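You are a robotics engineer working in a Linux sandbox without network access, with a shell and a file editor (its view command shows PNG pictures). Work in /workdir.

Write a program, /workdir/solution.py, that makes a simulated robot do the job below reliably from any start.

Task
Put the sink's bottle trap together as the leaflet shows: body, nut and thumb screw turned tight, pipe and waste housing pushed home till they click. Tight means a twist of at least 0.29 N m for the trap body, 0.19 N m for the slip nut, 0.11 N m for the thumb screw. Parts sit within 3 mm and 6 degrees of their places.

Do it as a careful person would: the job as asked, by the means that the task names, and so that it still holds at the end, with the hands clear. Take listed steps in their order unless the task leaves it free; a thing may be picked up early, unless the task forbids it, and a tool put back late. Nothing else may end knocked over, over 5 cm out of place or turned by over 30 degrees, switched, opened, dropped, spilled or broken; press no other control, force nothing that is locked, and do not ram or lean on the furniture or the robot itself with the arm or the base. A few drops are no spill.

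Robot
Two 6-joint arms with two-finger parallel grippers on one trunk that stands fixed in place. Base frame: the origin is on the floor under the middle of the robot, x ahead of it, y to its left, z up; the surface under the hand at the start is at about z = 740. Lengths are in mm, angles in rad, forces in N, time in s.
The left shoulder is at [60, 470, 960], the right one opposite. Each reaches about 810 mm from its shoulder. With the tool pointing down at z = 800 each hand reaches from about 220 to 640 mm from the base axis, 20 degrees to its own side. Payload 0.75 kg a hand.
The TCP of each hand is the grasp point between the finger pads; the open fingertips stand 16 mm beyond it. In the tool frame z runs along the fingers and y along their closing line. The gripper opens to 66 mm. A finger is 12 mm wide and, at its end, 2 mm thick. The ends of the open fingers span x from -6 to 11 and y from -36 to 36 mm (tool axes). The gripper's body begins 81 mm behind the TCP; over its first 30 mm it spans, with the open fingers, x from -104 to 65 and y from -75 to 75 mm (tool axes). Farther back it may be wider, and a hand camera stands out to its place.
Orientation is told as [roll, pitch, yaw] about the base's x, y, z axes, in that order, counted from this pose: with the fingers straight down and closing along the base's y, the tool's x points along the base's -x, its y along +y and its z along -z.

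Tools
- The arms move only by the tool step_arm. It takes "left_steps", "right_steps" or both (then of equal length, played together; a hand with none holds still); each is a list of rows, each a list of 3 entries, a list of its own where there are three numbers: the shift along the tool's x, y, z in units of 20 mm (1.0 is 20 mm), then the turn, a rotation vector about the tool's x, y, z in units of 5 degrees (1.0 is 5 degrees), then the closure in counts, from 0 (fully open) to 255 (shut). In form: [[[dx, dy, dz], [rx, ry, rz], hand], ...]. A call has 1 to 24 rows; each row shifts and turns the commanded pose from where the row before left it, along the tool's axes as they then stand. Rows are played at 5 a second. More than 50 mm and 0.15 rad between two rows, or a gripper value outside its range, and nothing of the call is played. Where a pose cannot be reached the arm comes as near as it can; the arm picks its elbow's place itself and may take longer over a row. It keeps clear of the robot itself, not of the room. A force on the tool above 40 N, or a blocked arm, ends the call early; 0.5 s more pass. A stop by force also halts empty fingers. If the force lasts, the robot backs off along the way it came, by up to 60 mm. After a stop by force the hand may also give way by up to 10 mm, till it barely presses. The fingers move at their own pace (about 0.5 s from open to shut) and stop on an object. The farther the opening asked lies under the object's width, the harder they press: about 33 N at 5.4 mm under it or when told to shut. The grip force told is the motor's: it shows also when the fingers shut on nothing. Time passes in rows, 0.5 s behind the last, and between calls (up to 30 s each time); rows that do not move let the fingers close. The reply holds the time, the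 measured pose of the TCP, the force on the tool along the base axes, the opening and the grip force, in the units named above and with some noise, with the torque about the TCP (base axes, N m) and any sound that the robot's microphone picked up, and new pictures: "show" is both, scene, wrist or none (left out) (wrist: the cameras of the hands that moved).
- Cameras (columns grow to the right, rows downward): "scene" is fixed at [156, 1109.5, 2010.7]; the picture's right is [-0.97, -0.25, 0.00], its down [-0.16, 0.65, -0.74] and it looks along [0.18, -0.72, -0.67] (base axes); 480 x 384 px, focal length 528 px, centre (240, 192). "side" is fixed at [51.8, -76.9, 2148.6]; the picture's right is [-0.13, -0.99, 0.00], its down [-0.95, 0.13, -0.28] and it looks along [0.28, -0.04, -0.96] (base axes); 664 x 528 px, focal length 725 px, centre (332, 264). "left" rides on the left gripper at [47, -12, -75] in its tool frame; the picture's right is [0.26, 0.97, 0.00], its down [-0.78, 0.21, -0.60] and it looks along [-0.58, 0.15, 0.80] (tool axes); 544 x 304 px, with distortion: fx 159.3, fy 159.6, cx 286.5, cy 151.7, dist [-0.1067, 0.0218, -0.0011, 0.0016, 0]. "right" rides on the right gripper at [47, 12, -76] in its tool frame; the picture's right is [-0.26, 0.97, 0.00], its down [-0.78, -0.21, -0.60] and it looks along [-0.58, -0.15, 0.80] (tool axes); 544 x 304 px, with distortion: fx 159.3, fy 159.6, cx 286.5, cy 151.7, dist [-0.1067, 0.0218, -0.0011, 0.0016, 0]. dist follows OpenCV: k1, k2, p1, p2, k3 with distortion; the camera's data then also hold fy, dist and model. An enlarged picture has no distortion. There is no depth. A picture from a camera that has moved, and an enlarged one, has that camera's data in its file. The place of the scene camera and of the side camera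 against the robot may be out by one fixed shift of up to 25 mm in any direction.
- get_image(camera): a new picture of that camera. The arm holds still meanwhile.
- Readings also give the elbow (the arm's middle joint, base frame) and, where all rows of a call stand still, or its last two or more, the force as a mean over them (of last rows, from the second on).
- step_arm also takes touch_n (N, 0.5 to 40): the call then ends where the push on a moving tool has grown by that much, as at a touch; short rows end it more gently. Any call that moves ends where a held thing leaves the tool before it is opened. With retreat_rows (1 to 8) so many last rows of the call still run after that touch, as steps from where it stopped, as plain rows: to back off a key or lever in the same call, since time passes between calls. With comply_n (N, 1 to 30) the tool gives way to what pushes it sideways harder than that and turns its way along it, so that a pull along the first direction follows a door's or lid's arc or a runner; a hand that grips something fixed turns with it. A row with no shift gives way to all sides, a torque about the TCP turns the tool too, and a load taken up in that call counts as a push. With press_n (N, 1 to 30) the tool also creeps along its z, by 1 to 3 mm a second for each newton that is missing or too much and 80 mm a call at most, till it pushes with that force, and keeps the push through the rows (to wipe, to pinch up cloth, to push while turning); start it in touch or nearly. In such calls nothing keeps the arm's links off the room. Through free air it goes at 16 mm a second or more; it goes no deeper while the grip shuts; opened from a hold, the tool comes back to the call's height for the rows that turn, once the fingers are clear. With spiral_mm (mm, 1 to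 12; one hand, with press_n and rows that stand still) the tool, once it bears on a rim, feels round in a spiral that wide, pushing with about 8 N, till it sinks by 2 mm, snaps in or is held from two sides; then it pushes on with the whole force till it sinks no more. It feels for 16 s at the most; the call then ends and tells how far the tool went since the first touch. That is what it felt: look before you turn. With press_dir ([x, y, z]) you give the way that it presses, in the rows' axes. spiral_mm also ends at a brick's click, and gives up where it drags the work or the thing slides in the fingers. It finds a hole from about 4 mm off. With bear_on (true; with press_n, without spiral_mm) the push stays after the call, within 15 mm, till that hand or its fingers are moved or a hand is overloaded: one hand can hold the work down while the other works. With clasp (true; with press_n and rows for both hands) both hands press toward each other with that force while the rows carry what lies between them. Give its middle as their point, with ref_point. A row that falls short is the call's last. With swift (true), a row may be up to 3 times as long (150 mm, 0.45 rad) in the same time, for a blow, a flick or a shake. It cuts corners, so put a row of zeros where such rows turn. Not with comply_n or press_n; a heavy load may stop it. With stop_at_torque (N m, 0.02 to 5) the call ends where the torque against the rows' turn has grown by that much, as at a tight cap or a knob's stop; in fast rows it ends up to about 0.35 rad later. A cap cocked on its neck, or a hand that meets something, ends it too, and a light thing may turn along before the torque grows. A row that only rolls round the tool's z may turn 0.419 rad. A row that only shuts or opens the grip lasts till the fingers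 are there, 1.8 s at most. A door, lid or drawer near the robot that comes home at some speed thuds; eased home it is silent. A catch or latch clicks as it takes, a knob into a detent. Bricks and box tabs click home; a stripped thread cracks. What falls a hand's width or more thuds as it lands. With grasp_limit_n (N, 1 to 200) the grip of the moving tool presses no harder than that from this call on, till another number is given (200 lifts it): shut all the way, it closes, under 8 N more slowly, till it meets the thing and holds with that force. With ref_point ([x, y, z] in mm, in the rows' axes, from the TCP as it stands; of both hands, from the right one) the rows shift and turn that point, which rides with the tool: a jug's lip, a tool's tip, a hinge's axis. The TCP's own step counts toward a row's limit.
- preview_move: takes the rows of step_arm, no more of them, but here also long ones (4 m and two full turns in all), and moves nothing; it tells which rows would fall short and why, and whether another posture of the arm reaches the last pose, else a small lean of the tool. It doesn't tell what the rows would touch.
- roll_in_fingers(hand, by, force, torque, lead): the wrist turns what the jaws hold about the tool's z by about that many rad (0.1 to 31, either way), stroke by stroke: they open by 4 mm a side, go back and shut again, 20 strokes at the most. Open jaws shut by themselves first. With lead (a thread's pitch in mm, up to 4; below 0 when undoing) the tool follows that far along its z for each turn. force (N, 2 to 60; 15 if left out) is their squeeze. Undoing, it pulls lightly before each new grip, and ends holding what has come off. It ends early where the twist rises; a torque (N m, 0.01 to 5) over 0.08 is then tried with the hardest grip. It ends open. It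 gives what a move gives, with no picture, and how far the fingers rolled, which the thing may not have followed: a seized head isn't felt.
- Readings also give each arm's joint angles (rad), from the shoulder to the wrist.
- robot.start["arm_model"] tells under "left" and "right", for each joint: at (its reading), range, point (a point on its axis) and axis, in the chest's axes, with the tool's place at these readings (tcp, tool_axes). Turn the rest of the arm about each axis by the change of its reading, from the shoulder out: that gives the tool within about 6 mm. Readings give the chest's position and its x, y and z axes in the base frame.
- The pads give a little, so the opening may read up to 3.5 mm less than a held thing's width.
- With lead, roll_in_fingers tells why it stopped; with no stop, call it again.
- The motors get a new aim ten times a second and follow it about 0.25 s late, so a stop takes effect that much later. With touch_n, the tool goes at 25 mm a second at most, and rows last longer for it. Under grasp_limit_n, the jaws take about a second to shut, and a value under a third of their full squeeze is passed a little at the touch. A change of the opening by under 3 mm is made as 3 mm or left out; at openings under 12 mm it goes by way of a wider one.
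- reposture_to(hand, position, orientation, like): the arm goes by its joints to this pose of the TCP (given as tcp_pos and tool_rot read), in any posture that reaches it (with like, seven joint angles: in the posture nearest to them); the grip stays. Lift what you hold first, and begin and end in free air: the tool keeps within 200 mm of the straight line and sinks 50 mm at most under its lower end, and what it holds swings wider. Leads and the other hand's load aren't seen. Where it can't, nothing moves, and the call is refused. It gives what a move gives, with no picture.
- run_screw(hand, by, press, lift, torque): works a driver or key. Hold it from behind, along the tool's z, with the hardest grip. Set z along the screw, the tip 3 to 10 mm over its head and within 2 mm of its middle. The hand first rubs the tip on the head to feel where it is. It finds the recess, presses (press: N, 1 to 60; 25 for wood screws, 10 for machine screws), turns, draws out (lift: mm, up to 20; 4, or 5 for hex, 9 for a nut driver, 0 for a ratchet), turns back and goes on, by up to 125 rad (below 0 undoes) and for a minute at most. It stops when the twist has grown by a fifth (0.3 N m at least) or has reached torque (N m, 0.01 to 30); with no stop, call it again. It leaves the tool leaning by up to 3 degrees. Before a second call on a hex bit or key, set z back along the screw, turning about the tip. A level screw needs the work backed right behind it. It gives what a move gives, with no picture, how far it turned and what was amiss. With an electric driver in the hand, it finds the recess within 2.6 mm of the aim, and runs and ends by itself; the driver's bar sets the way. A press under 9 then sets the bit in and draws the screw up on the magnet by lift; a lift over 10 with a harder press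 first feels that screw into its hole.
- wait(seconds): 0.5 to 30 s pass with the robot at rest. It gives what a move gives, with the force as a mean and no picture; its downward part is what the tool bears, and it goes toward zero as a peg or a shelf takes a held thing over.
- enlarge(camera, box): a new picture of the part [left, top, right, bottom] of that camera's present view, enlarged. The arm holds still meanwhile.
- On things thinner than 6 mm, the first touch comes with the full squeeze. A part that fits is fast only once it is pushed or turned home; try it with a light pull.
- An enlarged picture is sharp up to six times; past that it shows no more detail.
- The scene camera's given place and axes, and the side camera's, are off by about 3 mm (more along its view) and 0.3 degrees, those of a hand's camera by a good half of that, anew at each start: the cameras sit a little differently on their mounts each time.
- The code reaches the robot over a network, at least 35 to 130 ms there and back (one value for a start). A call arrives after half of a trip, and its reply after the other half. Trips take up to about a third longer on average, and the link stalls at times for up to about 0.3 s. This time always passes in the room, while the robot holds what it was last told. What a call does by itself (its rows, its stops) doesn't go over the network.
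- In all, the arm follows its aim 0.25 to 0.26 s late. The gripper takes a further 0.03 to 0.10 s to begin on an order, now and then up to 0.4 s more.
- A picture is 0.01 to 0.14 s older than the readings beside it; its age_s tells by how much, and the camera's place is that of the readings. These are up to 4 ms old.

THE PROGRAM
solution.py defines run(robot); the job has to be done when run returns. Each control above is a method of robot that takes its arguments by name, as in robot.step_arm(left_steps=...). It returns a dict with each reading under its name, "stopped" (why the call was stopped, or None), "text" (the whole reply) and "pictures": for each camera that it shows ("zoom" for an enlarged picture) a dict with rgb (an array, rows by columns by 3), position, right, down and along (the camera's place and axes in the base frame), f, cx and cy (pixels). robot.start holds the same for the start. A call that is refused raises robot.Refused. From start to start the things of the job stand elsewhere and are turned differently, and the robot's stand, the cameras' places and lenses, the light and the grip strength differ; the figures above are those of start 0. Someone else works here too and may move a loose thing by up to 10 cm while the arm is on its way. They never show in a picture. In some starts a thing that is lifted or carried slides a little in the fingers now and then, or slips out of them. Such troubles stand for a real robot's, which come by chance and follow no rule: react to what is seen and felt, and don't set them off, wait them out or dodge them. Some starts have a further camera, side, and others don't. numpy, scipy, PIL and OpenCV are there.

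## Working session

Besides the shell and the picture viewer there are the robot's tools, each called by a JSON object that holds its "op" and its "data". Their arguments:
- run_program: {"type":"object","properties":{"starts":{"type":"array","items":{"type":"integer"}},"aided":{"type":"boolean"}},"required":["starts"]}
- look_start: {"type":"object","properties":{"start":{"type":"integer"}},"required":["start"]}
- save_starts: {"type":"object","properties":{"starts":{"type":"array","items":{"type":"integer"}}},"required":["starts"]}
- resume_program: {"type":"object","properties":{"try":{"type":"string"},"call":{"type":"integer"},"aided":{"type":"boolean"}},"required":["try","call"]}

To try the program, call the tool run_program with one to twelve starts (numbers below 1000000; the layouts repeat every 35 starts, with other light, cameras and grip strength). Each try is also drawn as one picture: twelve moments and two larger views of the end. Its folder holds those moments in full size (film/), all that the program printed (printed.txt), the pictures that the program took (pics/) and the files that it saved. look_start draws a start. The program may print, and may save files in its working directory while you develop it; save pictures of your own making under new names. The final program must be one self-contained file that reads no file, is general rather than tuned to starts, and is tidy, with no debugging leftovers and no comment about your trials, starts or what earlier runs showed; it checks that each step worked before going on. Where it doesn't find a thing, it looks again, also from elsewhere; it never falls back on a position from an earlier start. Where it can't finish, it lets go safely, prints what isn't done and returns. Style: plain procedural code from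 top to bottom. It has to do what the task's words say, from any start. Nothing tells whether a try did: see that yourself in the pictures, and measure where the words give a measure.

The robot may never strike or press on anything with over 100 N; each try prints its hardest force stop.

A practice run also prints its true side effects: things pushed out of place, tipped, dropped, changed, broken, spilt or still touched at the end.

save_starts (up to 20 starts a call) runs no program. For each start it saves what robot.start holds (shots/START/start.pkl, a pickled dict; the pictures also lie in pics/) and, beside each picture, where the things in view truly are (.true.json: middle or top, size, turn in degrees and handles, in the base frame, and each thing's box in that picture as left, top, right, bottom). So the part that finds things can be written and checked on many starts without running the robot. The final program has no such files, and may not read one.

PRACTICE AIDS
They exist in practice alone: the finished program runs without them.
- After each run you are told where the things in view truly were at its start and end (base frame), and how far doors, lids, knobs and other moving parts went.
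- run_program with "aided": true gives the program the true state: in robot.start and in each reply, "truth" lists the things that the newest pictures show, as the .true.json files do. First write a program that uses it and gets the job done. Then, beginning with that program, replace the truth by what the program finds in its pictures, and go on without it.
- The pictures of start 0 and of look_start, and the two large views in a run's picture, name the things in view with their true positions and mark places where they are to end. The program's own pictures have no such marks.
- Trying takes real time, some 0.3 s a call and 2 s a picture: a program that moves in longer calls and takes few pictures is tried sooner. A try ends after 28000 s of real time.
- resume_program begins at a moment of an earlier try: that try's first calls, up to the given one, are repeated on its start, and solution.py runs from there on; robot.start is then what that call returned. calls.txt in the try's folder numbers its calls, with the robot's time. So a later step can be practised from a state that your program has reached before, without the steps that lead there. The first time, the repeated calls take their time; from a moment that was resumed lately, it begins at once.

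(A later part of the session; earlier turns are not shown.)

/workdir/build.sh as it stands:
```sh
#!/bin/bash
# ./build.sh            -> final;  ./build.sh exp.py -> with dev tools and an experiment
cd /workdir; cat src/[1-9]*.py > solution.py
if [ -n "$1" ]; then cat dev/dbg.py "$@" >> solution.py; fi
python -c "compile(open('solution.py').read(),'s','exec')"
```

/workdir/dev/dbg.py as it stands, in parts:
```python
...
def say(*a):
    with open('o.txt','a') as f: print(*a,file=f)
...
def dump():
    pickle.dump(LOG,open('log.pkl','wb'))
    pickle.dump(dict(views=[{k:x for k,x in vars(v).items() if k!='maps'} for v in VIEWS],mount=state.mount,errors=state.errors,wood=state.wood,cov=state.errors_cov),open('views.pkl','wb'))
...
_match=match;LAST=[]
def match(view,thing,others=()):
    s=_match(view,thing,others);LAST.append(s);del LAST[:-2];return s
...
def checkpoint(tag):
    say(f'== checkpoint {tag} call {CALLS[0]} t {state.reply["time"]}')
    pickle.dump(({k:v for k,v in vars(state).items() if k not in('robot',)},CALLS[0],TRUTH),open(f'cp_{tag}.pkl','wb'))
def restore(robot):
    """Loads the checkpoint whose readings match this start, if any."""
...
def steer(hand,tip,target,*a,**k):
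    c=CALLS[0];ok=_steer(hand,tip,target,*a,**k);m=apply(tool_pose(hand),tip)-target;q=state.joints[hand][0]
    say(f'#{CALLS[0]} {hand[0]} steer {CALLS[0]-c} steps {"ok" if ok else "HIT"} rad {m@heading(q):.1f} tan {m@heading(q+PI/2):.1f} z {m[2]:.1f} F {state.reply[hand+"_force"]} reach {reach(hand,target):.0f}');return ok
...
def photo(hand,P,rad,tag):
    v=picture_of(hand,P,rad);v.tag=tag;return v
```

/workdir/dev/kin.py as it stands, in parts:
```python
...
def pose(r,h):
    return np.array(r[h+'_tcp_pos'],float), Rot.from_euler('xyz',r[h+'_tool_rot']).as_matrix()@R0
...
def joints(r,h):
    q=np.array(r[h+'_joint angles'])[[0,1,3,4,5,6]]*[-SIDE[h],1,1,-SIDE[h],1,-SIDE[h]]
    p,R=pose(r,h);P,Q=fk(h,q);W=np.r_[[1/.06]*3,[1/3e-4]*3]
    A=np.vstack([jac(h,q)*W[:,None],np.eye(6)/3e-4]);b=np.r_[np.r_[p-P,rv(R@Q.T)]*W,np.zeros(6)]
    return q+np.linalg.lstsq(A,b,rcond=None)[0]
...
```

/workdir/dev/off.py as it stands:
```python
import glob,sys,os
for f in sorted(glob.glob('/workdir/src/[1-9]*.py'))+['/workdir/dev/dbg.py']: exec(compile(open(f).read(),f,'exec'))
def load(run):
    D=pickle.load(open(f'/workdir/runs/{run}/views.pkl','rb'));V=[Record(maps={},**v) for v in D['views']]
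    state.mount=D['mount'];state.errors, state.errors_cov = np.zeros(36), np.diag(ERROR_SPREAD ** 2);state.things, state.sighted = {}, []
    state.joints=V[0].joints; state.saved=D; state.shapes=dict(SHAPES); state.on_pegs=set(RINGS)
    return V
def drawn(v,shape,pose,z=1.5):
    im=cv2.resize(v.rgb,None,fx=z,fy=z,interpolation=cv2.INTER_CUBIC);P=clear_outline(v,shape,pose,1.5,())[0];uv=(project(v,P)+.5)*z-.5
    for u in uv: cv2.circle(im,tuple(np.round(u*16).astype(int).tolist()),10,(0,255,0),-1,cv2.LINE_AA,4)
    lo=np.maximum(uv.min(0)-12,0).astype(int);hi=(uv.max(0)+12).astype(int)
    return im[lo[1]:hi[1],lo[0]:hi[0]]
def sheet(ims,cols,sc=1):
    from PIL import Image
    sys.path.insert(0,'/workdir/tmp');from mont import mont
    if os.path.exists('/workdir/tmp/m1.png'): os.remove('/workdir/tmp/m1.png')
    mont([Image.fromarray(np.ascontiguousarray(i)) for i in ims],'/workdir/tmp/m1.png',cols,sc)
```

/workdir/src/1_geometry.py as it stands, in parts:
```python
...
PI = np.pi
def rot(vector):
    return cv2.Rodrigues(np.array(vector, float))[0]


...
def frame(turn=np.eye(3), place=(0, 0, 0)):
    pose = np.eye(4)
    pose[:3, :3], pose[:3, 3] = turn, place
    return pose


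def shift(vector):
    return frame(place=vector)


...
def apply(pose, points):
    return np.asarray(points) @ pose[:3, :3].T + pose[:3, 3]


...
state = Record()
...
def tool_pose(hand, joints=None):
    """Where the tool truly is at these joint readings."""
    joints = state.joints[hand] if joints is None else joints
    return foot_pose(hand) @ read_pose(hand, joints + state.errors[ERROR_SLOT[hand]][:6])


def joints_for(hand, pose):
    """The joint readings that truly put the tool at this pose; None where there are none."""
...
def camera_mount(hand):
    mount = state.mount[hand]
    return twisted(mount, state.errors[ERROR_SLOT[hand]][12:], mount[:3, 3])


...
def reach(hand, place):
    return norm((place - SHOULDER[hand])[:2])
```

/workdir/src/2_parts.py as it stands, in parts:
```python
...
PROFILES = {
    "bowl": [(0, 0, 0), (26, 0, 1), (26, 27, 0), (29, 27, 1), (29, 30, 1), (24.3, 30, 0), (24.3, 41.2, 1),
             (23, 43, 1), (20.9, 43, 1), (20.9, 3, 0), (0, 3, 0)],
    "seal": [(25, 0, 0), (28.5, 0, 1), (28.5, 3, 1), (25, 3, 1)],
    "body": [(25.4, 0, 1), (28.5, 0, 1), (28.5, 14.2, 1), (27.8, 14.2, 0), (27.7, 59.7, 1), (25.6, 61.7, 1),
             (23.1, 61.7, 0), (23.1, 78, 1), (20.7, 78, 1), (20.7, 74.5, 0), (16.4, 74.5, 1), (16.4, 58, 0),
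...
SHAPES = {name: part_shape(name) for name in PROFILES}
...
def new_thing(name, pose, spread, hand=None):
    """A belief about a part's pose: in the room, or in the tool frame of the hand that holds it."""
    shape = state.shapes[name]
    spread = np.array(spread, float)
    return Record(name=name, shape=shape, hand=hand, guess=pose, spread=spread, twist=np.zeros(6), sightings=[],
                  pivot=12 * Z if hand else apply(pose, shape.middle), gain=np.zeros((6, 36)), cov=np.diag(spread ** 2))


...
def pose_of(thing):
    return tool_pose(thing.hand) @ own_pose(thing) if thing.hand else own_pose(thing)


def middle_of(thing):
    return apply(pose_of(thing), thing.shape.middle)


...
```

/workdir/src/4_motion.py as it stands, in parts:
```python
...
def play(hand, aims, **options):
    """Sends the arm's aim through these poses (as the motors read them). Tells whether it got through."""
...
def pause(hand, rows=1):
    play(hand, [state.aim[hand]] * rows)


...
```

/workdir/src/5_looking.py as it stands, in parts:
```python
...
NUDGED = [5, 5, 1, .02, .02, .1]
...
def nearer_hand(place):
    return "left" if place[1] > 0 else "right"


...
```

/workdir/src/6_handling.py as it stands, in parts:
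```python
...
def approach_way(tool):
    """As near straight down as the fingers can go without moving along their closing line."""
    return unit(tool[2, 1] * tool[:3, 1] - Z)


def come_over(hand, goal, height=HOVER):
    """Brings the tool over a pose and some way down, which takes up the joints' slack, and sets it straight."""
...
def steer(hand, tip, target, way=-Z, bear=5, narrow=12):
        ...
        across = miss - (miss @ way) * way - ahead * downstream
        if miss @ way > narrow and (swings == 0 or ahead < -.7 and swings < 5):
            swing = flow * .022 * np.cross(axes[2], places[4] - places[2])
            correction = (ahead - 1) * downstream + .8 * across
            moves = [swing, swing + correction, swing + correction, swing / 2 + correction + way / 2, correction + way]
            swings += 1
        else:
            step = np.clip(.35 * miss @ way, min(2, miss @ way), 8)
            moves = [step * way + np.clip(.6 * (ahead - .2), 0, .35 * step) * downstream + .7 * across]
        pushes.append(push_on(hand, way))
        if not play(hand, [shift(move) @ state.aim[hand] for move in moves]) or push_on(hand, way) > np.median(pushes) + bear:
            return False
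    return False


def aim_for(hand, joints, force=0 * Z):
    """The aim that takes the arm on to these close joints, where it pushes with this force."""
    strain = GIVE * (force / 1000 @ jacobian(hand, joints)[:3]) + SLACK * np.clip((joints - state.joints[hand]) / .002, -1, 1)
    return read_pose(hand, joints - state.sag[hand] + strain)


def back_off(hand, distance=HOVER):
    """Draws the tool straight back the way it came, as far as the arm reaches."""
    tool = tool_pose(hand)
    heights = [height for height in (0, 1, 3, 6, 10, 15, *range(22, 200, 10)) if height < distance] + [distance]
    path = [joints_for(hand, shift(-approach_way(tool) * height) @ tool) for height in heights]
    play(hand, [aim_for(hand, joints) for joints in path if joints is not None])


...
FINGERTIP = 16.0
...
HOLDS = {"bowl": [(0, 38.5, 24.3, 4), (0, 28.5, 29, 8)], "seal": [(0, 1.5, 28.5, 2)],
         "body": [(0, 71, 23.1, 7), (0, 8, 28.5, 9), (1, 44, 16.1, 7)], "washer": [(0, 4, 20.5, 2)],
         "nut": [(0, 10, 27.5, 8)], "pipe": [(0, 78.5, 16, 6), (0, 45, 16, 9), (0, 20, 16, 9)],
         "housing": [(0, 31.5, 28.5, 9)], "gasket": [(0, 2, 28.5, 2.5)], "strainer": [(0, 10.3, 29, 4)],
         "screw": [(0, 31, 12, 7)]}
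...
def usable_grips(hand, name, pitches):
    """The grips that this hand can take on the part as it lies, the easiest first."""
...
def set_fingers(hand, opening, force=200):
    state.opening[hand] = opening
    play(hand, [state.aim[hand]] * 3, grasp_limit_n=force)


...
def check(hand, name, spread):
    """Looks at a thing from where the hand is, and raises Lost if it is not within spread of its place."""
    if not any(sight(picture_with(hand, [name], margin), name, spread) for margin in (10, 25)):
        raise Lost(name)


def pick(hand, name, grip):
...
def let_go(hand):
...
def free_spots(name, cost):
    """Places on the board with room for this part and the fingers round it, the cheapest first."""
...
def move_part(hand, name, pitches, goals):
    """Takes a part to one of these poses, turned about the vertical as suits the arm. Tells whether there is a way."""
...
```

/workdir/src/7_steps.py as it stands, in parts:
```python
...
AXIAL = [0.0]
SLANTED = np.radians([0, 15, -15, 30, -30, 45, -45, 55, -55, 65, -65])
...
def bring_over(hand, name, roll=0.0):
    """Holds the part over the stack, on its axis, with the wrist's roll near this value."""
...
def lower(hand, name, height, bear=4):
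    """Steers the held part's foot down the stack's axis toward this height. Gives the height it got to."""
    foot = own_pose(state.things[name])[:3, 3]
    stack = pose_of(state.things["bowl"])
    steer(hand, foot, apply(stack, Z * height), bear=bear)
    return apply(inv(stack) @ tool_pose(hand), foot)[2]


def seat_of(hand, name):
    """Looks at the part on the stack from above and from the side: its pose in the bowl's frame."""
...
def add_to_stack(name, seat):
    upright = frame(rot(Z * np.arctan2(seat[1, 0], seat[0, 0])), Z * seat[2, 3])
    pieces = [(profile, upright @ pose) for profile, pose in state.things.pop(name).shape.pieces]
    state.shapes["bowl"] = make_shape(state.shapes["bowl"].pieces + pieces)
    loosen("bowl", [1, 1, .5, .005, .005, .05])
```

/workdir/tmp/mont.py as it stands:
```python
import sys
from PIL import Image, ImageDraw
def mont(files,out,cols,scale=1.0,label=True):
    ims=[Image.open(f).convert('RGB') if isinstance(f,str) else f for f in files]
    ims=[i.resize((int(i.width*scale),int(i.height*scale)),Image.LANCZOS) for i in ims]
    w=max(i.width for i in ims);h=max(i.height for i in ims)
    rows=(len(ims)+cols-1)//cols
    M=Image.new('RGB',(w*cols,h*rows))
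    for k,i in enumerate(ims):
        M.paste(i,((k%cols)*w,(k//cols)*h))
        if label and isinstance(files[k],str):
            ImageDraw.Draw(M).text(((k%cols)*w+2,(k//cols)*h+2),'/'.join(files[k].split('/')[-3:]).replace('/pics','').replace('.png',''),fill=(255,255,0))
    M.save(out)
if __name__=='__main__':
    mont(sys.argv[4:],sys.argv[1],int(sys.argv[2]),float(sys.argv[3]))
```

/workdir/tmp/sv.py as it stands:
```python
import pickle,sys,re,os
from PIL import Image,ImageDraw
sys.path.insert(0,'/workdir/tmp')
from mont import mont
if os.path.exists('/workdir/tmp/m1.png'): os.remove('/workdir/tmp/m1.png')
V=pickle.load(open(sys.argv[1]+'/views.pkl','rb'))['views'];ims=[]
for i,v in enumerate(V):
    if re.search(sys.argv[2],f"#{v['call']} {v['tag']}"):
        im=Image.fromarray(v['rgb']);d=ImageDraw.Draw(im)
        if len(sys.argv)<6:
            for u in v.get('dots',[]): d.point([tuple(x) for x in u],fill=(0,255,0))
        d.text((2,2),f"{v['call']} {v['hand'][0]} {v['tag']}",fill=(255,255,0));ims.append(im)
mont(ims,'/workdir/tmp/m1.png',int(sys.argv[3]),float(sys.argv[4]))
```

{"op": "resume_program", "data": {"try": "017_start0", "call": 137}}

```text
start 0: the program ran to its end; ended at 378 s after 112 calls; force stops 0; side effects: none; picture: runs/023_start0/film.png
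truly, at the start (base frame, mm): trap bowl middle [441.0, -137.0, 773.0], turned -108.0 degrees; bowl seal middle [396.0, -16.0, 763.0], turned -90.0 degrees; pipe washer middle [396.0, 74.0, 765.0], turned -90.0 degrees; waste gasket middle [397.0, -276.0, 764.0], turned -90.0 degrees; waste strainer middle [350.0, -445.0, 758.0], turned -138.0 degrees; trap body middle [540.0, -26.0, 777.0], turned 26.0 degrees; slip nut middle [563.0, 165.0, 761.0], turned 123.0 degrees; inlet pipe middle [547.0, -156.0, 770.0], turned 149.0 degrees; waste housing middle [552.0, -381.0, 771.0], turned 104.0 degrees; thumb screw middle [532.0, -473.0, 764.0], turned -20.0 degrees; trap board middle [456.0, -146.0, 754.0], turned -90.0 degrees
truly, at the end (base frame, mm): trap bowl middle [325.0, 3.0, 773.0], turned -128.0 degrees; bowl seal middle [396.0, -16.0, 763.0], turned -90.0 degrees; pipe washer middle [396.0, 74.0, 765.0], turned -90.0 degrees; waste gasket middle [397.0, -276.0, 764.0], turned -90.0 degrees; waste strainer middle [350.0, -445.0, 758.0], turned -138.0 degrees; trap body middle [540.0, -26.0, 777.0], turned 26.0 degrees; slip nut middle [563.0, 165.0, 761.0], turned 123.0 degrees; inlet pipe middle [547.0, -156.0, 770.0], turned 149.0 degrees; waste housing middle [552.0, -381.0, 771.0], turned 104.0 degrees; thumb screw middle [533.0, -473.0, 764.0], turned -20.0 degrees
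EXC
```

```bash
cd /workdir; cat runs/023_start0/o.txt
```

```text
restored /workdir/runs/017_start0/cp_bowl.pkl
#148 l steer 7 steps ok rad -1.4 tan 0.2 z -0.6 F [0.8, 0.2, 2.4] reach 380
#155 l steer 7 steps ok rad 0.0 tan 0.3 z 0.2 F [0.8, 1.0, 3.5] reach 380
  back 380 0 775 [ 0.6  0.3 11.9] [ 8.  5. 11.]
#166 l steer 6 steps ok rad -0.5 tan 0.8 z -0.4 F [-1.1, -0.5, 3.3] reach 471
#173 l steer 7 steps ok rad -0.5 tan -0.4 z -0.6 F [-0.5, 0.1, 3.0] reach 471
  back 470 0 775 [-1.1  0.1  9.4] [ 1. 10. 10.]
#184 l steer 5 steps ok rad -0.6 tan 0.8 z -0.1 F [1.8, 0.5, 2.8] reach 539
#191 l steer 7 steps ok rad -0.9 tan 0.1 z -0.9 F [-3.7, -0.7, 2.5] reach 539
  back 540 0 775 [-2.9 -0.1  4.5] [ 0. 21.  8.]
#203 l steer 6 steps ok rad 0.1 tan 0.3 z -0.8 F [1.7, 0.0, 3.1] reach 587
#209 l steer 6 steps ok rad -1.5 tan 0.4 z -0.0 F [-5.3, -1.6, 1.8] reach 587
  back 585 0 775 [-2.5  0.6  6.6] [2. 1. 1.]
#221 l steer 6 steps ok rad 0.1 tan 0.2 z -0.6 F [0.4, 1.3, 2.3] reach 498
#228 l steer 7 steps ok rad -0.0 tan -1.2 z -0.3 F [0.8, 0.1, 2.6] reach 498
  back 500 0 860 [-0.6 -0.3  9.2] [4. 9. 1.]
#239 l steer 6 steps ok rad -0.6 tan 1.1 z -0.7 F [-0.8, 0.2, 3.5] reach 519
#247 l steer 8 steps ok rad -0.3 tan -0.5 z -0.5 F [1.2, 0.1, 3.2] reach 519
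  back 520 0.5 790 [-0.6 -0.2 10.5] [ 1.  2. 12.]
Traceback (most recent call last):
  File "solution.py", line 1510, in run
    come_over(hand,goal);goal=shift(np.r_[rng.normal(0,1.5,2),0])@goal
    ~~~~~~~~~^^^^^^^^^^^
  File "solution.py", line 1152, in come_over
    raise Trouble(f"the {hand} arm cannot reach its place")
<run_path>.Trouble: the left arm cannot reach its place
```

```bash
cd /workdir; sed -n '39,75p' runs/023_start0/moves.txt | sed 's/Mz.*lag/lag/'
```

```text
176  l 6 r534.9 t186.2 z830.9 F -12 -1 1.5 lag -2 7 18 -25 -6 7 
177  l 3 r538.4 t186.5 z813.9 F -1 -1 2.1 lag -2 9 -2 -26 4 9 
178  l 3 r540.9 t190.8 z810.7 F 2 0 2.0 lag -4 7 1 -30 -5 16 
179  l 3 r538.9 t192.5 z808.2 F 0 -0 2.0 lag -5 3 8 -26 -6 6 
180  l 1 r538.5 t192.6 z803.9 F -2 -1 1.4 lag -7 4 6 -25 -3 6 
181  l 1 r539.1 t192.5 z802.3 F 1 -1 2.7 lag -8 4 4 -25 -3 5 
182  l 1 r539.2 t192.6 z799.9 F 1 -1 1.9 lag -9 5 4 -25 -3 4 
183  l 1 r539.2 t193.4 z798.4 F 1 -1 2.1 lag -8 3 6 -25 -5 4 
184  l 1 r538.9 t194.1 z796.9 F 2 -0 2.8 lag -7 1 9 -25 -7 4 
185  l 5 r541.2 t194.1 z796.1 F 1 1 3.1 lag -6 7 -3 -25 3 6 
186  l 1 r539.4 t194.2 z788.5 F 2 0 3.0 lag -4 4 4 -25 -2 8 
187  l 1 r539.5 t194.4 z783.6 F 1 0 3.3 lag -3 5 2 -26 -1 10 
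188  l 1 r539.5 t194.0 z780.9 F 1 1 3.2 lag -2 5 2 -26 0 11 
189  l 1 r539.5 t194.0 z779.0 F 1 0 3.0 lag -1 5 1 -26 1 11 
190  l 1 r539.5 t194.1 z777.2 F 0 0 2.2 lag 0 4 2 -26 1 12 
191  l 1 r538.6 t193.5 z774.1 F -4 1 2.5 lag 0 6 1 -26 3 12 
192  l 6 r536.5 t193.2 z779.5 F 2 1 -4.2 lag -2 38 12 -24 -4 11 
193  l 10 r535.0 t192.6 z826.6 F 1 0 -4.2 lag 0 35 17 -29 -3 11 
194  l 6 r580.4 t187.4 z831.8 F -17 0 0.9 lag -1 5 19 -24 -2 -1 
195  l 3 r582.2 t187.5 z814.3 F 2 1 2.8 lag -1 -4 22 -24 -10 2 
196  l 3 r582.7 t191.4 z806.5 F -13 -0 2.8 lag -2 7 14 -27 2 0 
197  l 3 r586.6 t192.0 z802.5 F 7 -0 1.1 lag -3 13 6 -26 -1 2 
198  l 1 r587.2 t192.2 z801.4 F 5 -0 1.6 lag -4 11 6 -26 -3 1 
199  l 1 r587.4 t192.5 z801.0 F -1 -0 1.6 lag -5 8 6 -26 -1 0 
200  l 1 r587.5 t193.3 z799.9 F -5 0 3.3 lag -4 8 4 -26 1 1 
201  l 1 r587.5 t193.1 z797.9 F 1 -1 2.5 lag -4 6 8 -26 -3 1 
202  l 1 r587.4 t193.2 z797.7 F -2 -1 2.5 lag -4 5 7 -26 -1 1 
203  l 1 r587.5 t193.4 z796.2 F 2 -1 3.1 lag -4 7 6 -26 -2 2 
204  l 5 r589.0 t193.3 z796.5 F 2 -0 2.6 lag -3 6 4 -26 -1 2 
205  l 1 r588.9 t193.3 z789.9 F 2 -1 3.4 lag -3 9 -4 -28 3 4 
206  l 1 r587.6 t193.3 z784.6 F 2 -0 3.4 lag -2 8 -3 -28 3 5 
207  l 1 r587.8 t193.5 z781.8 F 1 -0 2.9 lag -2 7 -3 -28 3 6 
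208  l 1 r586.3 t193.5 z777.5 F 3 0 2.1 lag -1 5 8 -28 -3 7 
209  l 1 r585.8 t193.6 z775.0 F -6 0 1.8 lag -1 7 6 -28 0 7 
210  l 6 r584.8 t193.7 z781.6 F 12 -1 -4.3 lag -2 42 4 -25 3 5 
211  l 10 r585.5 t194.0 z832.6 F 6 0 -2.8 lag -1 32 26 -25 -11 3 
212  l 7 r496.4 t188.6 z906.9 F 13 0 -1.6 lag 1 24 20 -21 -15 0 
```

```bash
cd /workdir; sed -i 's/np.clip(.6 \* (ahead - .2), 0, .35 \* step)/np.clip(.6 * (ahead - .5), 0, .35 * step)/' src/6_handling.py; cat > dev/e2.py <<'E'
def run(robot):
    try:
        restore(robot);hand='right';name='seal';state.holds=dict(HOLDS)
        pick(hand,name,usable_grips(hand,name,AXIAL)[0])
        bring_over(hand,name)
        say('height',lower(hand,name,32));photo(hand,middle_of(state.things[name]),45,'low')
        let_go(hand);back_off(hand);seat=seat_of(hand,name);say(S(seat));add_to_stack(name,seat)
        pause(hand);checkpoint('seal')
        name='body';hand=nearer_hand(middle_of(state.things[name]));P=middle_of(state.things[name])
        spots=free_spots(name,lambda p:3*max(0,reach(hand,p)-500)+.2*norm(p-P))
        say(spots,move_part(hand,name,SLANTED,[shift(p) for p in spots]))
        pause(hand);checkpoint('bodyup')
    except Exception: say(traceback.format_exc());print('EXC')
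    finally: dump()
E
./build.sh dev/e2.py
```

```text
(no output)
```

{"op": "resume_program", "data": {"try": "017_start0", "call": 137}}

```text
start 0: the program ran to its end; ended at 271 s after 24 calls; force stops 0; side effects: none; picture: runs/024_start0/film.png
truly, at the start (base frame, mm): trap bowl middle [441.0, -137.0, 773.0], turned -108.0 degrees; bowl seal middle [396.0, -16.0, 763.0], turned -90.0 degrees; pipe washer middle [396.0, 74.0, 765.0], turned -90.0 degrees; waste gasket middle [397.0, -276.0, 764.0], turned -90.0 degrees; waste strainer middle [350.0, -445.0, 758.0], turned -138.0 degrees; trap body middle [540.0, -26.0, 777.0], turned 26.0 degrees; slip nut middle [563.0, 165.0, 761.0], turned 123.0 degrees; inlet pipe middle [547.0, -156.0, 770.0], turned 149.0 degrees; waste housing middle [552.0, -381.0, 771.0], turned 104.0 degrees; thumb screw middle [532.0, -473.0, 764.0], turned -20.0 degrees; trap board middle [456.0, -146.0, 754.0], turned -90.0 degrees
truly, at the end (base frame, mm): trap bowl middle [325.0, 3.0, 773.0], turned -128.0 degrees; bowl seal middle [394.0, -20.0, 763.0], turned -84.0 degrees; pipe washer middle [396.0, 74.0, 765.0], turned -90.0 degrees; waste gasket middle [397.0, -276.0, 764.0], turned -90.0 degrees; waste strainer middle [350.0, -445.0, 758.0], turned -138.0 degrees; trap body middle [541.0, -25.0, 777.0], turned 26.0 degrees; slip nut middle [563.0, 165.0, 761.0], turned 123.0 degrees; inlet pipe middle [547.0, -156.0, 770.0], turned 149.0 degrees; waste housing middle [552.0, -381.0, 771.0], turned 104.0 degrees; thumb screw middle [533.0, -473.0, 764.0], turned -20.0 degrees; trap board middle [456.0, -146.0, 754.0], turned -90.0 degrees; trap leaflet middle [819.0, 33.0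, 873.0], turned -102.0 degrees
EXC
```

```bash
cd /workdir; cat runs/024_start0/o.txt; python tmp/sv.py runs/024_start0 . 4 .6
```

```text
restored /workdir/runs/017_start0/cp_bowl.pkl
#137 PICK seal right w 57.0 pitch 0 tilt 0 slant 0.00 cost 0.19
#141 r sight ok s0.81 h1.00 x1 s0.82 h1.00 x0 seal at [394.4 -17.8 761.7] tilt 0.1
#147 r steer 6 steps ok rad -0.5 tan -0.3 z -0.3 F [-2.1, -2.9, 1.8] reach 563
#148 r sight ok s0.80 h1.00 x1 s0.80 h1.00 x0 seal at [394.3 -17.8 761.7] tilt 0.1
#156 r steer 8 steps ok rad 0.6 tan 0.1 z 0.4 F [1.8, 2.1, 2.9] reach 563
   !! 159 step_arm stopped in row 8 (right hand): the held thing left the tool; the commanded pose is now the measured one ['stopped in row 8 (right hand): the held thing left the tool; the commanded pose is now the measured one']
#160 r sight FAIL s0.53 h0.88 x35 s0.53 h0.88 x35 seal at [394.5 -18.2 782.2] tilt 0.2 in hand [ 1.  -0.3 14.7] axis [  0.2   0.  -57.3]
#161 r sight FAIL s0.59 h0.91 x48 s0.59 h0.91 x48 seal at [394.6 -18.1 782.3] tilt 0.2 in hand [ 1.  -0.3 14.7] axis [  0.2   0.  -57.3]
Traceback (most recent call last):
  File "solution.py", line 1505, in run
    pick(hand,name,usable_grips(hand,name,AXIAL)[0])
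    ~~~~^^^^^^^^^^^^^^^^^^^^^^^^^^^^^^^^^^^^^^^^^^^^
  File "solution.py", line 1499, in pick
    _pick(hand,name,grip);say('   width',state.width[hand],state.reply[hand+'_grip_force'])
    ~~~~~^^^^^^^^^^^^^^^^
  File "solution.py", line 1304, in pick
    check(hand, name, SLID)
    ~~~~~^^^^^^^^^^^^^^^^^^
  File "solution.py", line 1284, in check
    raise Lost(name)
<run_path>.Lost: the seal is not where it was
```

View /workdir/tmp/m1.png

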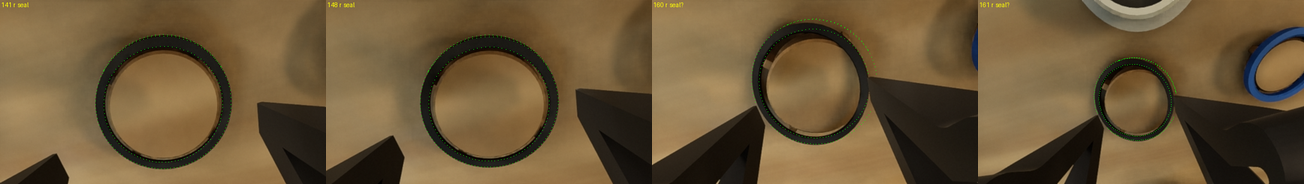

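```bash
cd /workdir; tail -7 runs/024_start0/moves.txt | cut -c1-170; python tmp/sv.py runs/024_start0 '#(148|160)' 2 1.3 raw
```

```text
153  r 1 r563.6 t512.8 z781.5 F 2 -1 3.5 Mz 0.06 w 66.0 0.1 q6 0.91 lag -5 1 -10 -14 4 -1 
154  r 1 r563.6 t512.8 z779.1 F 3 -1 2.3 Mz 0.11 w 66.0 0.0 q6 0.91 lag -5 3 -11 -14 4 -1 
155  r 1 r563.6 t512.9 z777.9 F 1 -1 2.3 Mz 0.07 w 66.0 0.1 q6 0.91 lag -5 2 -12 -14 6 -1 
156  r 1 r563.5 t513.0 z777.6 F 3 -0 2.9 Mz 0.11 w 66.0 0.0 q6 0.91 lag -5 2 -13 -14 7 -1 
157  r 3 r563.2 t513.1 z776.4 F 1 0 2.8 Mz 0.06 w 56.8 4.5 q6 0.91 lag -4 4 -13 -14 7 -1 grasp_limit_n=3 
158  r 3 r563.2 t513.1 z776.4 F 1 -0 3.1 Mz 0.05 w 56.5 9.2 q6 0.91 lag -4 4 -13 -14 7 -1 grasp_limit_n=9 
159  r 12 r562.9 t513.0 z796.8 F 3 0 0.0 Mz -0.01 w 46.0 0.1 q6 0.91 lag -5 92 38 -14 -87 -1 ['stopped in row 8 (right hand): the held thing left the tool; the commanded 
```

View /workdir/tmp/m1.png

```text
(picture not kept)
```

```bash
cd /workdir; cat > dev/e3.py <<'E'
def trial(hand,name,bite,force):
    p,h,r,_=HOLDS[name][0];state.holds[name]=[(p,h,r,bite)]
    grip=usable_grips(hand,name,AXIAL)[0];pad=Z*(FINGERTIP-bite);state.opening[hand]=grip.opening
    come_over(hand, pose_of(state.things[name]) @ grip.pose)
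    for short in (22, 0):
        check(hand, name, NUDGED)
        goal = pose_of(state.things[name]) @ grip.pose
        steer(hand, pad, apply(goal, pad) - short * approach_way(goal), approach_way(goal))
    set_fingers(hand,grip.width-5,3)
    if force>3: set_fingers(hand,grip.width-12,force)
    T=tool_pose(hand);say(name,'bite',(apply(goal,pad)-apply(T,Z*FINGERTIP))[2].round(1),'force',force,state.width[hand],state.reply[hand+'_grip_force'])
    photo(hand,apply(T,pad),42,'closed')
    for k in range(1,9):
        ok=play(hand,[aim_for(hand,joints_for(hand,shift(Z*2*k)@T))]);say('   ',(tool_pose(hand)-T)[:3,3].round(1),state.width[hand],state.reply[hand+'_grip_force'])
        if k in(2,8) or not ok: photo(hand,apply(tool_pose(hand),pad),42,f'up{k}')
        if not ok: back_off(hand);return False
    for f in (9,15,200):
        set_fingers(hand,grip.width-12,f);pause(hand,15);say('  force',f,state.width[hand],state.reply[hand+'_grip_force'])
    photo(hand,apply(tool_pose(hand),pad),42,f'end')
    back_off(hand)
def run(robot):
    try:
        restore(robot);state.holds=dict(HOLDS)
        trial('right','gasket',8,3);trial('left','seal',8,3)
    except Exception: say(traceback.format_exc());print('EXC')
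    finally: dump()
E
./build.sh dev/e3.py
```

```text
(no output)
```

{"op": "resume_program", "data": {"try": "017_start0", "call": 137}}

```text
start 0: the program ran to its end; ended at 306 s after 58 calls; force stops 0; side effects: none; picture: runs/025_start0/film.png
truly, at the start (base frame, mm): trap bowl middle [441.0, -137.0, 773.0], turned -108.0 degrees; bowl seal middle [396.0, -16.0, 763.0], turned -90.0 degrees; pipe washer middle [396.0, 74.0, 765.0], turned -90.0 degrees; waste gasket middle [397.0, -276.0, 764.0], turned -90.0 degrees; waste strainer middle [350.0, -445.0, 758.0], turned -138.0 degrees; trap body middle [540.0, -26.0, 777.0], turned 26.0 degrees; slip nut middle [563.0, 165.0, 761.0], turned 123.0 degrees; inlet pipe middle [547.0, -156.0, 770.0], turned 149.0 degrees; waste housing middle [552.0, -381.0, 771.0], turned 104.0 degrees; thumb screw middle [532.0, -473.0, 764.0], turned -20.0 degrees; trap board middle [456.0, -146.0, 754.0], turned -90.0 degrees
truly, at the end (base frame, mm): trap bowl middle [325.0, 3.0, 773.0], turned -128.0 degrees; bowl seal middle [397.0, -17.0, 763.0], turned -91.0 degrees; pipe washer middle [396.0, 74.0, 765.0], turned -90.0 degrees; waste gasket middle [393.0, -282.0, 763.0], turned -93.0 degrees; waste strainer middle [350.0, -445.0, 758.0], turned -138.0 degrees; trap body middle [541.0, -25.0, 777.0], turned 26.0 degrees; slip nut middle [563.0, 165.0, 761.0], turned 123.0 degrees; inlet pipe middle [547.0, -156.0, 770.0], turned 149.0 degrees; waste housing middle [552.0, -381.0, 771.0], turned 104.0 degrees; thumb screw middle [533.0, -473.0, 764.0], turned -20.0 degrees; trap board middle [456.0, -146.0, 754.0], turned -90.0 degrees; trap leaflet middle [819.0, 33.0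, 873.0], turned -102.0 degrees
```

```bash
cd /workdir; cat runs/025_start0/o.txt | cut -c1-150; python tmp/sv.py runs/025_start0 'closed|up|end' 4 .65 raw
```

```text
restored /workdir/runs/017_start0/cp_bowl.pkl
#141 r sight ok s0.83 h1.00 x0 s0.83 h1.00 x0 gasket at [ 393.6 -277.9  762. ] tilt 0.4
#148 r steer 7 steps ok rad 0.3 tan 0.7 z 0.5 F [1.6, 1.2, 2.5] reach 386
#149 r sight ok s0.81 h1.00 x3 s0.82 h1.00 x0 gasket at [ 393.5 -278.   761.9] tilt 0.3
#156 r steer 7 steps ok rad -0.1 tan -0.4 z 0.3 F [-0.1, 0.2, 3.2] reach 386
gasket bite 8.9 force 3 55.8 5.5
    [-0.3 -0.2  1.3] 55.8 5.9
    [-0.4 -0.   3.5] 55.8 5.5
    [-0.2  0.1  6. ] 54.8 0.9
   !! 163 step_arm stopped in row 1 (right hand): the held thing left the tool; the commanded pose is now the measured one ['stopped in row 1 (right h
    [-1.1 -0.7  8.3] 53.8 16.0
   !! 165 step_arm stopped in row 6 (right hand): the held thing left the tool; the commanded pose is now the measured one ['stopped in row 6 (right h
#169 l sight ok s0.81 h1.00 x1 s0.81 h1.00 x0 seal at [394.1 -17.7 761.6] tilt 0.1
#178 l steer 9 steps ok rad -1.1 tan -0.9 z -3.6 F [-10.3, 14.7, 2.3] reach 592
#179 l sight ok s0.81 h1.00 x1 s0.81 h1.00 x0 seal at [394.2 -17.7 761.7] tilt 0.2
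#186 l steer 7 steps ok rad -0.6 tan 0.2 z 0.4 F [-5.7, 9.1, 2.8] reach 592
seal bite 9.5 force 3 55.5 2.9
    [-0.2  0.9  0.1] 55.8 3.8
    [0.1 0.9 1.5] 54.8 0.9
    [-0.1  1.2  3.9] 55.2 4.5
   !! 193 step_arm stopped in row 1 (left hand): the held thing left the tool; the commanded pose is now the measured one ['stopped in row 1 (left han
    [ 2.8 -1.6 14.3] 53.0 0.1
```

View /workdir/tmp/m1.png

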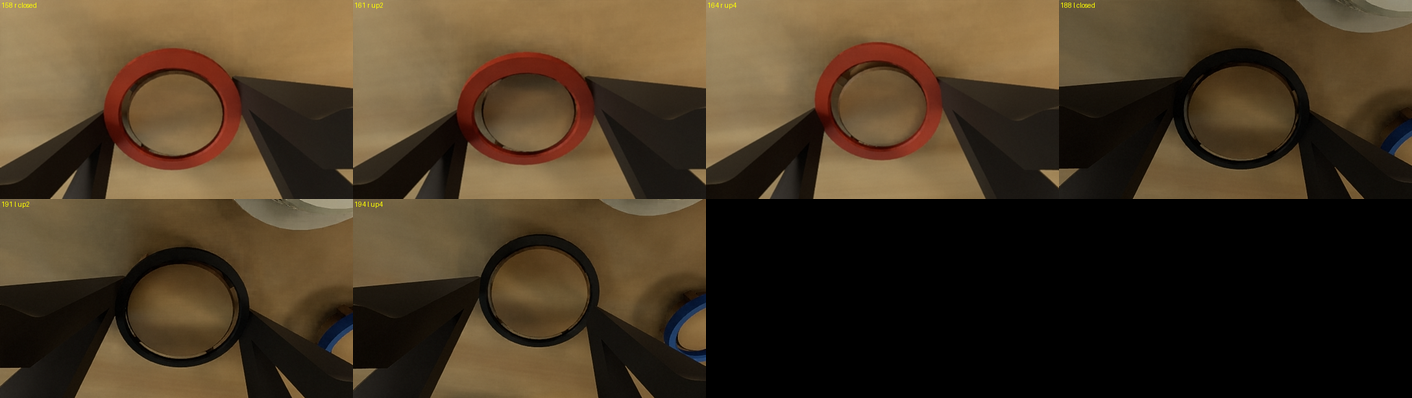

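```bash
cd /workdir; export OMP_NUM_THREADS=1; cat > tmp/d3.py <<'E'
exec(open('/workdir/dev/off.py').read())
V=load(sys.argv[1]);state.errors=state.saved['errors'];state.errors_cov=state.saved['cov'];ims=[]
name=None
for v in V:
    t=v.tag.strip()
    if t in PROFILES: name=t;continue
    best=None
    for z in (4,8,12,16,20):
      for p in (-.3,-.15,0,.15,.3):
        th=new_thing(name,frame(rot(Y*(PI+p)),[1,0,z]),[2,1,3,.05,.1,.05],v.hand);s=match(v,th)
        if best is None or s.support>best.support: best=s
    O=camera_mount(v.hand)@best.pose
    print(v.call,t,name,'s%.2f'%best.support,'mid',apply(O,SHAPES[name].middle).round(1),'axis',(O[:3,2]*57.3).round(1),'world',apply(tool_pose(v.hand,v.joints[v.hand])@O,SHAPES[name].middle).round(1),v.widths[v.hand])
    if t in sys.argv[2:]: ims.append(v.rgb[40:290,100:460])
sheet(ims,2,1.9)
E
python tmp/d3.py 025_start0 closed up2
```

```text
158 closed gasket s0.76 mid [ 0.8 -0.7  7.8] axis [  1.1  -0.1 -57.3] world [ 393.6 -279.3  763.6] 55.8
161 up2 gasket s0.77 mid [ 0.5 -0.7  7.7] axis [ -7.7  -0.9 -56.8] world [ 393.2 -279.3  766.8] 55.8
164 up4 gasket s0.82 mid [ 1.  -1.  15.7] axis [  3.4  -4.3 -57. ] world [ 392.2 -280.1  763.6] 53.8
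188 closed seal s0.76 mid [ 0.8 -0.8  6.2] axis [  1.    1.7 -57.3] world [394.5 -17.8 764. ] 55.5
191 up2 seal s0.77 mid [ 0.6 -0.9  7.1] axis [  0.8   2.6 -57.2] world [394.6 -16.4 764.2] 54.8
194 up4 seal s0.81 mid [ 2.9  0.5 21.2] axis [  0.9   0.8 -57.3] world [395.4 -17.4 762.9] 53.0
```

View /workdir/tmp/m1.png

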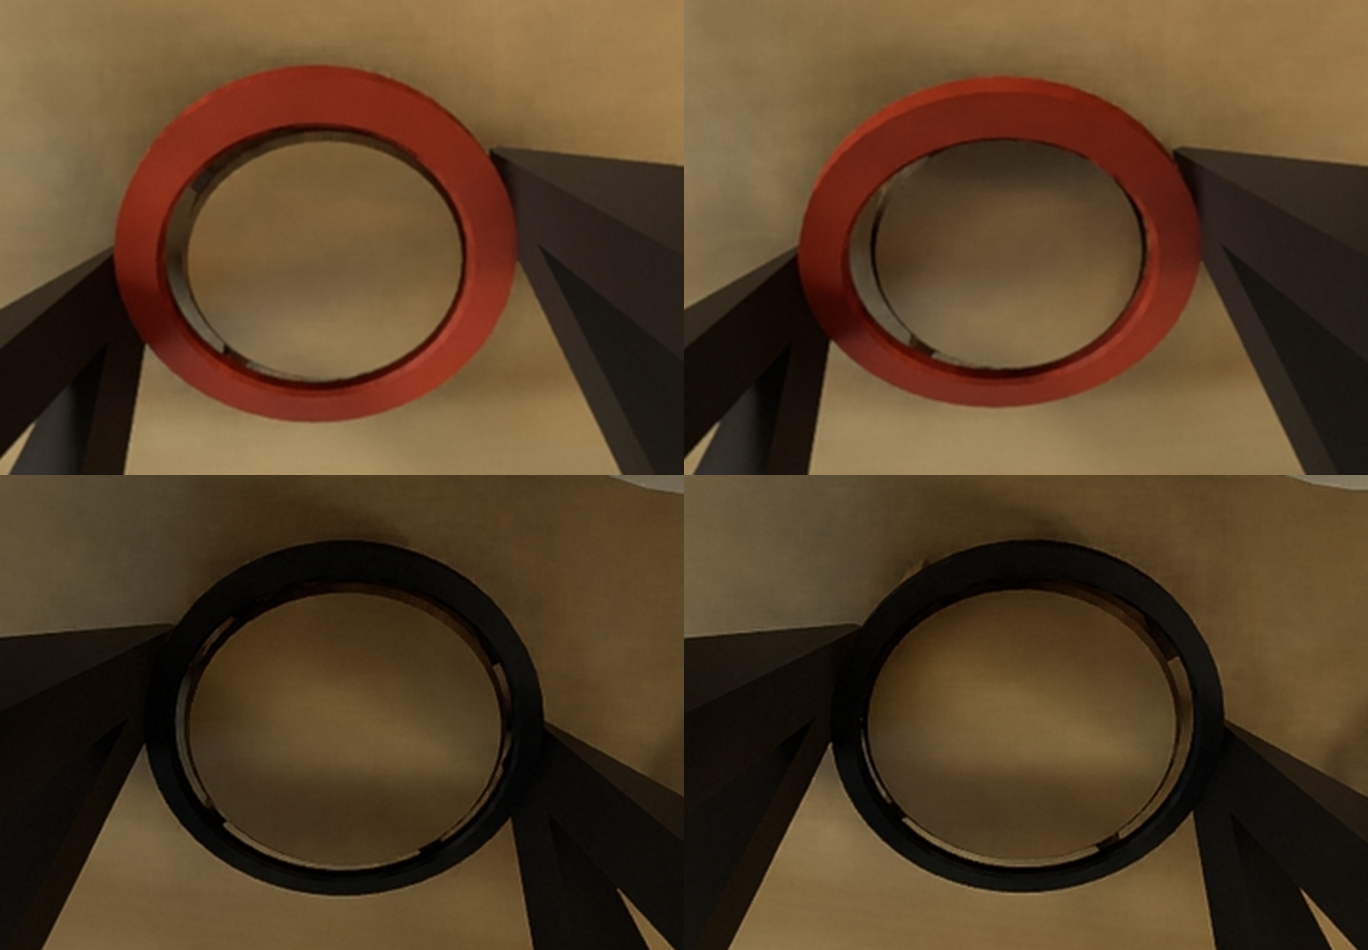

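```bash
cd /workdir; cat >> dev/dbg.py <<'E'
def turn_no(first):
    import glob
    return len([d for d in glob.glob('/workdir/runs/*/film.png') if int(d.split('/')[3][:3])>=first])
def inhand(hand,name,tag,z0=10):
    v=photo(hand,apply(tool_pose(hand),Z*z0),42,tag);best=None
    for z in (z0-4,z0,z0+4):
        for p in (-.5,-.25,0,.25,.5):
            s=_match(v,new_thing(name,frame(rot(Y*(PI+p)),[1,0,z])@shift(-SHAPES[name].middle),[2,1,3,.05,.12,.05],hand))
            if best is None or s.support>best.support: best=s
    O=camera_mount(hand)@best.pose;return f's{best.support:.2f} mid {apply(O,SHAPES[name].middle).round(1)} ax {(O[:2,2]*57.3).round()}'
E
cat > dev/e3.py <<'E'
def trial(hand,name,bite,force,yaw=0,x=0):
    p,h,r,_=HOLDS[name][0];state.holds[name]=[(p,h,r,bite)]
    grip=max(usable_grips(hand,name,AXIAL)[:3],key=lambda g:np.abs((pose_of(state.things[name])@g.pose)[:3,1]@state.board[:3,:2]).max());pad=Z*(FINGERTIP-bite);state.opening[hand]=grip.opening
    y=(pose_of(state.things[name])@grip.pose)[:3,1]@state.board[:3,:2];off=(np.arctan2(y[1],y[0])+PI/4)%(PI/2)-PI/4
    grip.pose=frame(rot(Z*(np.radians(yaw)-off)))@grip.pose@shift(X*-x)
    come_over(hand, pose_of(state.things[name]) @ grip.pose)
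    check(hand, name, NUDGED)
    goal = pose_of(state.things[name]) @ grip.pose
    steer(hand, pad, apply(goal, pad)+Z*.5, approach_way(goal))
    set_fingers(hand,grip.width-8,min(3,force))
    if force>3: set_fingers(hand,grip.width-12,force)
    W=lambda:(state.width[hand],state.reply[hand+'_grip_force'])
    T=tool_pose(hand);say('==',name,'bite',(apply(goal,pad)-apply(T,Z*FINGERTIP))[2].round(1),'force',force,'yaw',yaw,W(),[pause(hand) or W() for _ in range(3)],inhand(hand,name,'closed',pad[2]))
    for k in (2,4,7,12,20,40,40):
        ok=play(hand,[aim_for(hand,joints_for(hand,shift(Z*k)@T))]);say('   ',(tool_pose(hand)-T)[:3,3].round(1),W(),inhand(hand,name,f'up{k}',pad[2]))
        if not ok: break
    back_off(hand)
def run(robot):
    try:
        restore(robot);state.holds=dict(HOLDS)
        a=[(8,200,0),(5,200,0),(8,12,11),(1.5,5,0)][turn_no(26)]
        trial('right','gasket',*a);set_fingers('right',66);trial('right','seal',*a)
    except Exception: say(traceback.format_exc());print('EXC')
    finally: dump()
E
./build.sh dev/e3.py
```

```text
(no output)
```

{"op": "resume_program", "data": {"try": "017_start0", "call": 137}}

```text
start 0: the program ran to its end; ended at 303 s after 48 calls; force stops 0; side effects: none; picture: runs/026_start0/film.png
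truly, at the start (base frame, mm): trap bowl middle [441.0, -137.0, 773.0], turned -108.0 degrees; bowl seal middle [396.0, -16.0, 763.0], turned -90.0 degrees; pipe washer middle [396.0, 74.0, 765.0], turned -90.0 degrees; waste gasket middle [397.0, -276.0, 764.0], turned -90.0 degrees; waste strainer middle [350.0, -445.0, 758.0], turned -138.0 degrees; trap body middle [540.0, -26.0, 777.0], turned 26.0 degrees; slip nut middle [563.0, 165.0, 761.0], turned 123.0 degrees; inlet pipe middle [547.0, -156.0, 770.0], turned 149.0 degrees; waste housing middle [552.0, -381.0, 771.0], turned 104.0 degrees; thumb screw middle [532.0, -473.0, 764.0], turned -20.0 degrees; trap board middle [456.0, -146.0, 754.0], turned -90.0 degrees
truly, at the end (base frame, mm): trap bowl middle [325.0, 2.0, 773.0], turned -128.0 degrees; bowl seal middle [400.0, -14.0, 763.0], turned -89.0 degrees; pipe washer middle [395.0, 73.0, 765.0], turned -90.0 degrees; waste gasket middle [396.0, -277.0, 764.0], turned -90.0 degrees; waste strainer middle [350.0, -445.0, 758.0], turned -138.0 degrees; trap body middle [541.0, -25.0, 777.0], turned 26.0 degrees; slip nut middle [562.0, 165.0, 761.0], turned 123.0 degrees; inlet pipe middle [547.0, -157.0, 770.0], turned 149.0 degrees; waste housing middle [552.0, -381.0, 771.0], turned 104.0 degrees; thumb screw middle [533.0, -472.0, 764.0], turned -20.0 degrees; trap board middle [456.0, -147.0, 754.0], turned -90.0 degrees; trap leaflet middle [819.0, 33.0, 873.0], turned -102.0 degrees
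```

{"op": "resume_program", "data": {"try": "017_start0", "call": 137}}

```text
start 0: the program ran to its end; ended at 303 s after 48 calls; force stops 0; side effects: none; picture: runs/027_start0/film.png
truly, at the start (base frame, mm): trap bowl middle [441.0, -137.0, 773.0], turned -108.0 degrees; bowl seal middle [396.0, -16.0, 763.0], turned -90.0 degrees; pipe washer middle [396.0, 74.0, 765.0], turned -90.0 degrees; waste gasket middle [397.0, -276.0, 764.0], turned -90.0 degrees; waste strainer middle [350.0, -445.0, 758.0], turned -138.0 degrees; trap body middle [540.0, -26.0, 777.0], turned 26.0 degrees; slip nut middle [563.0, 165.0, 761.0], turned 123.0 degrees; inlet pipe middle [547.0, -156.0, 770.0], turned 149.0 degrees; waste housing middle [552.0, -381.0, 771.0], turned 104.0 degrees; thumb screw middle [532.0, -473.0, 764.0], turned -20.0 degrees; trap board middle [456.0, -146.0, 754.0], turned -90.0 degrees
truly, at the end (base frame, mm): trap bowl middle [325.0, 2.0, 773.0], turned -128.0 degrees; bowl seal middle [400.0, -13.0, 762.0], turned -81.0 degrees; pipe washer middle [396.0, 73.0, 765.0], turned -90.0 degrees; waste gasket middle [404.0, -276.0, 762.0], turned -95.0 degrees; waste strainer middle [350.0, -445.0, 758.0], turned -138.0 degrees; trap body middle [541.0, -25.0, 777.0], turned 26.0 degrees; slip nut middle [563.0, 165.0, 761.0], turned 123.0 degrees; inlet pipe middle [547.0, -156.0, 770.0], turned 149.0 degrees; waste housing middle [552.0, -381.0, 771.0], turned 104.0 degrees; thumb screw middle [533.0, -472.0, 764.0], turned -19.0 degrees; trap board middle [456.0, -146.0, 754.0], turned -90.0 degrees; trap leaflet middle [819.0, 33.0, 873.0], turned -102.0 degrees
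```

{"op": "resume_program", "data": {"try": "017_start0", "call": 137}}

```text
start 0: the program ran to its end; ended at 313 s after 59 calls; force stops 0; side effects: tp seal is still touched; picture: runs/028_start0/film.png
truly, at the start (base frame, mm): trap bowl middle [441.0, -137.0, 773.0], turned -108.0 degrees; bowl seal middle [396.0, -16.0, 763.0], turned -90.0 degrees; pipe washer middle [396.0, 74.0, 765.0], turned -90.0 degrees; waste gasket middle [397.0, -276.0, 764.0], turned -90.0 degrees; waste strainer middle [350.0, -445.0, 758.0], turned -138.0 degrees; trap body middle [540.0, -26.0, 777.0], turned 26.0 degrees; slip nut middle [563.0, 165.0, 761.0], turned 123.0 degrees; inlet pipe middle [547.0, -156.0, 770.0], turned 149.0 degrees; waste housing middle [552.0, -381.0, 771.0], turned 104.0 degrees; thumb screw middle [532.0, -473.0, 764.0], turned -20.0 degrees; trap board middle [456.0, -146.0, 754.0], turned -90.0 degrees
truly, at the end (base frame, mm): trap bowl middle [325.0, 2.0, 773.0], turned -128.0 degrees; bowl seal middle [394.0, -25.0, 827.0], turned -90.0 degrees; pipe washer middle [396.0, 73.0, 765.0], turned -90.0 degrees; waste gasket middle [391.0, -281.0, 763.0], turned -84.0 degrees; waste strainer middle [350.0, -445.0, 758.0], turned -138.0 degrees; trap body middle [541.0, -25.0, 777.0], turned 26.0 degrees; slip nut middle [563.0, 165.0, 761.0], turned 123.0 degrees; inlet pipe middle [547.0, -156.0, 770.0], turned 149.0 degrees; waste housing middle [552.0, -381.0, 771.0], turned 104.0 degrees; thumb screw middle [533.0, -472.0, 764.0], turned -20.0 degrees; trap board middle [456.0, -146.0, 754.0], turned -90.0 degrees; trap leaflet middle [819.0, 33.0, 873.0], turned -102.0 degrees
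```

{"op": "resume_program", "data": {"try": "017_start0", "call": 137}}

```text
start 0: the program ran to its end; ended at 302 s after 48 calls; force stops 0; side effects: none; picture: runs/029_start0/film.png
truly, at the start (base frame, mm): trap bowl middle [441.0, -137.0, 773.0], turned -108.0 degrees; bowl seal middle [396.0, -16.0, 763.0], turned -90.0 degrees; pipe washer middle [396.0, 74.0, 765.0], turned -90.0 degrees; waste gasket middle [397.0, -276.0, 764.0], turned -90.0 degrees; waste strainer middle [350.0, -445.0, 758.0], turned -138.0 degrees; trap body middle [540.0, -26.0, 777.0], turned 26.0 degrees; slip nut middle [563.0, 165.0, 761.0], turned 123.0 degrees; inlet pipe middle [547.0, -156.0, 770.0], turned 149.0 degrees; waste housing middle [552.0, -381.0, 771.0], turned 104.0 degrees; thumb screw middle [532.0, -473.0, 764.0], turned -20.0 degrees; trap board middle [456.0, -146.0, 754.0], turned -90.0 degrees
truly, at the end (base frame, mm): trap bowl middle [325.0, 3.0, 773.0], turned -128.0 degrees; bowl seal middle [398.0, -13.0, 763.0], turned -89.0 degrees; pipe washer middle [396.0, 74.0, 765.0], turned -90.0 degrees; waste gasket middle [400.0, -278.0, 765.0], turned -96.0 degrees; waste strainer middle [350.0, -445.0, 758.0], turned -138.0 degrees; trap body middle [541.0, -25.0, 777.0], turned 26.0 degrees; slip nut middle [563.0, 165.0, 761.0], turned 123.0 degrees; inlet pipe middle [547.0, -156.0, 770.0], turned 149.0 degrees; waste housing middle [552.0, -381.0, 771.0], turned 104.0 degrees; thumb screw middle [533.0, -472.0, 764.0], turned -20.0 degrees; trap board middle [456.0, -146.0, 754.0], turned -90.0 degrees; trap leaflet middle [819.0, 33.0, 873.0], turned -102.0 degrees
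```

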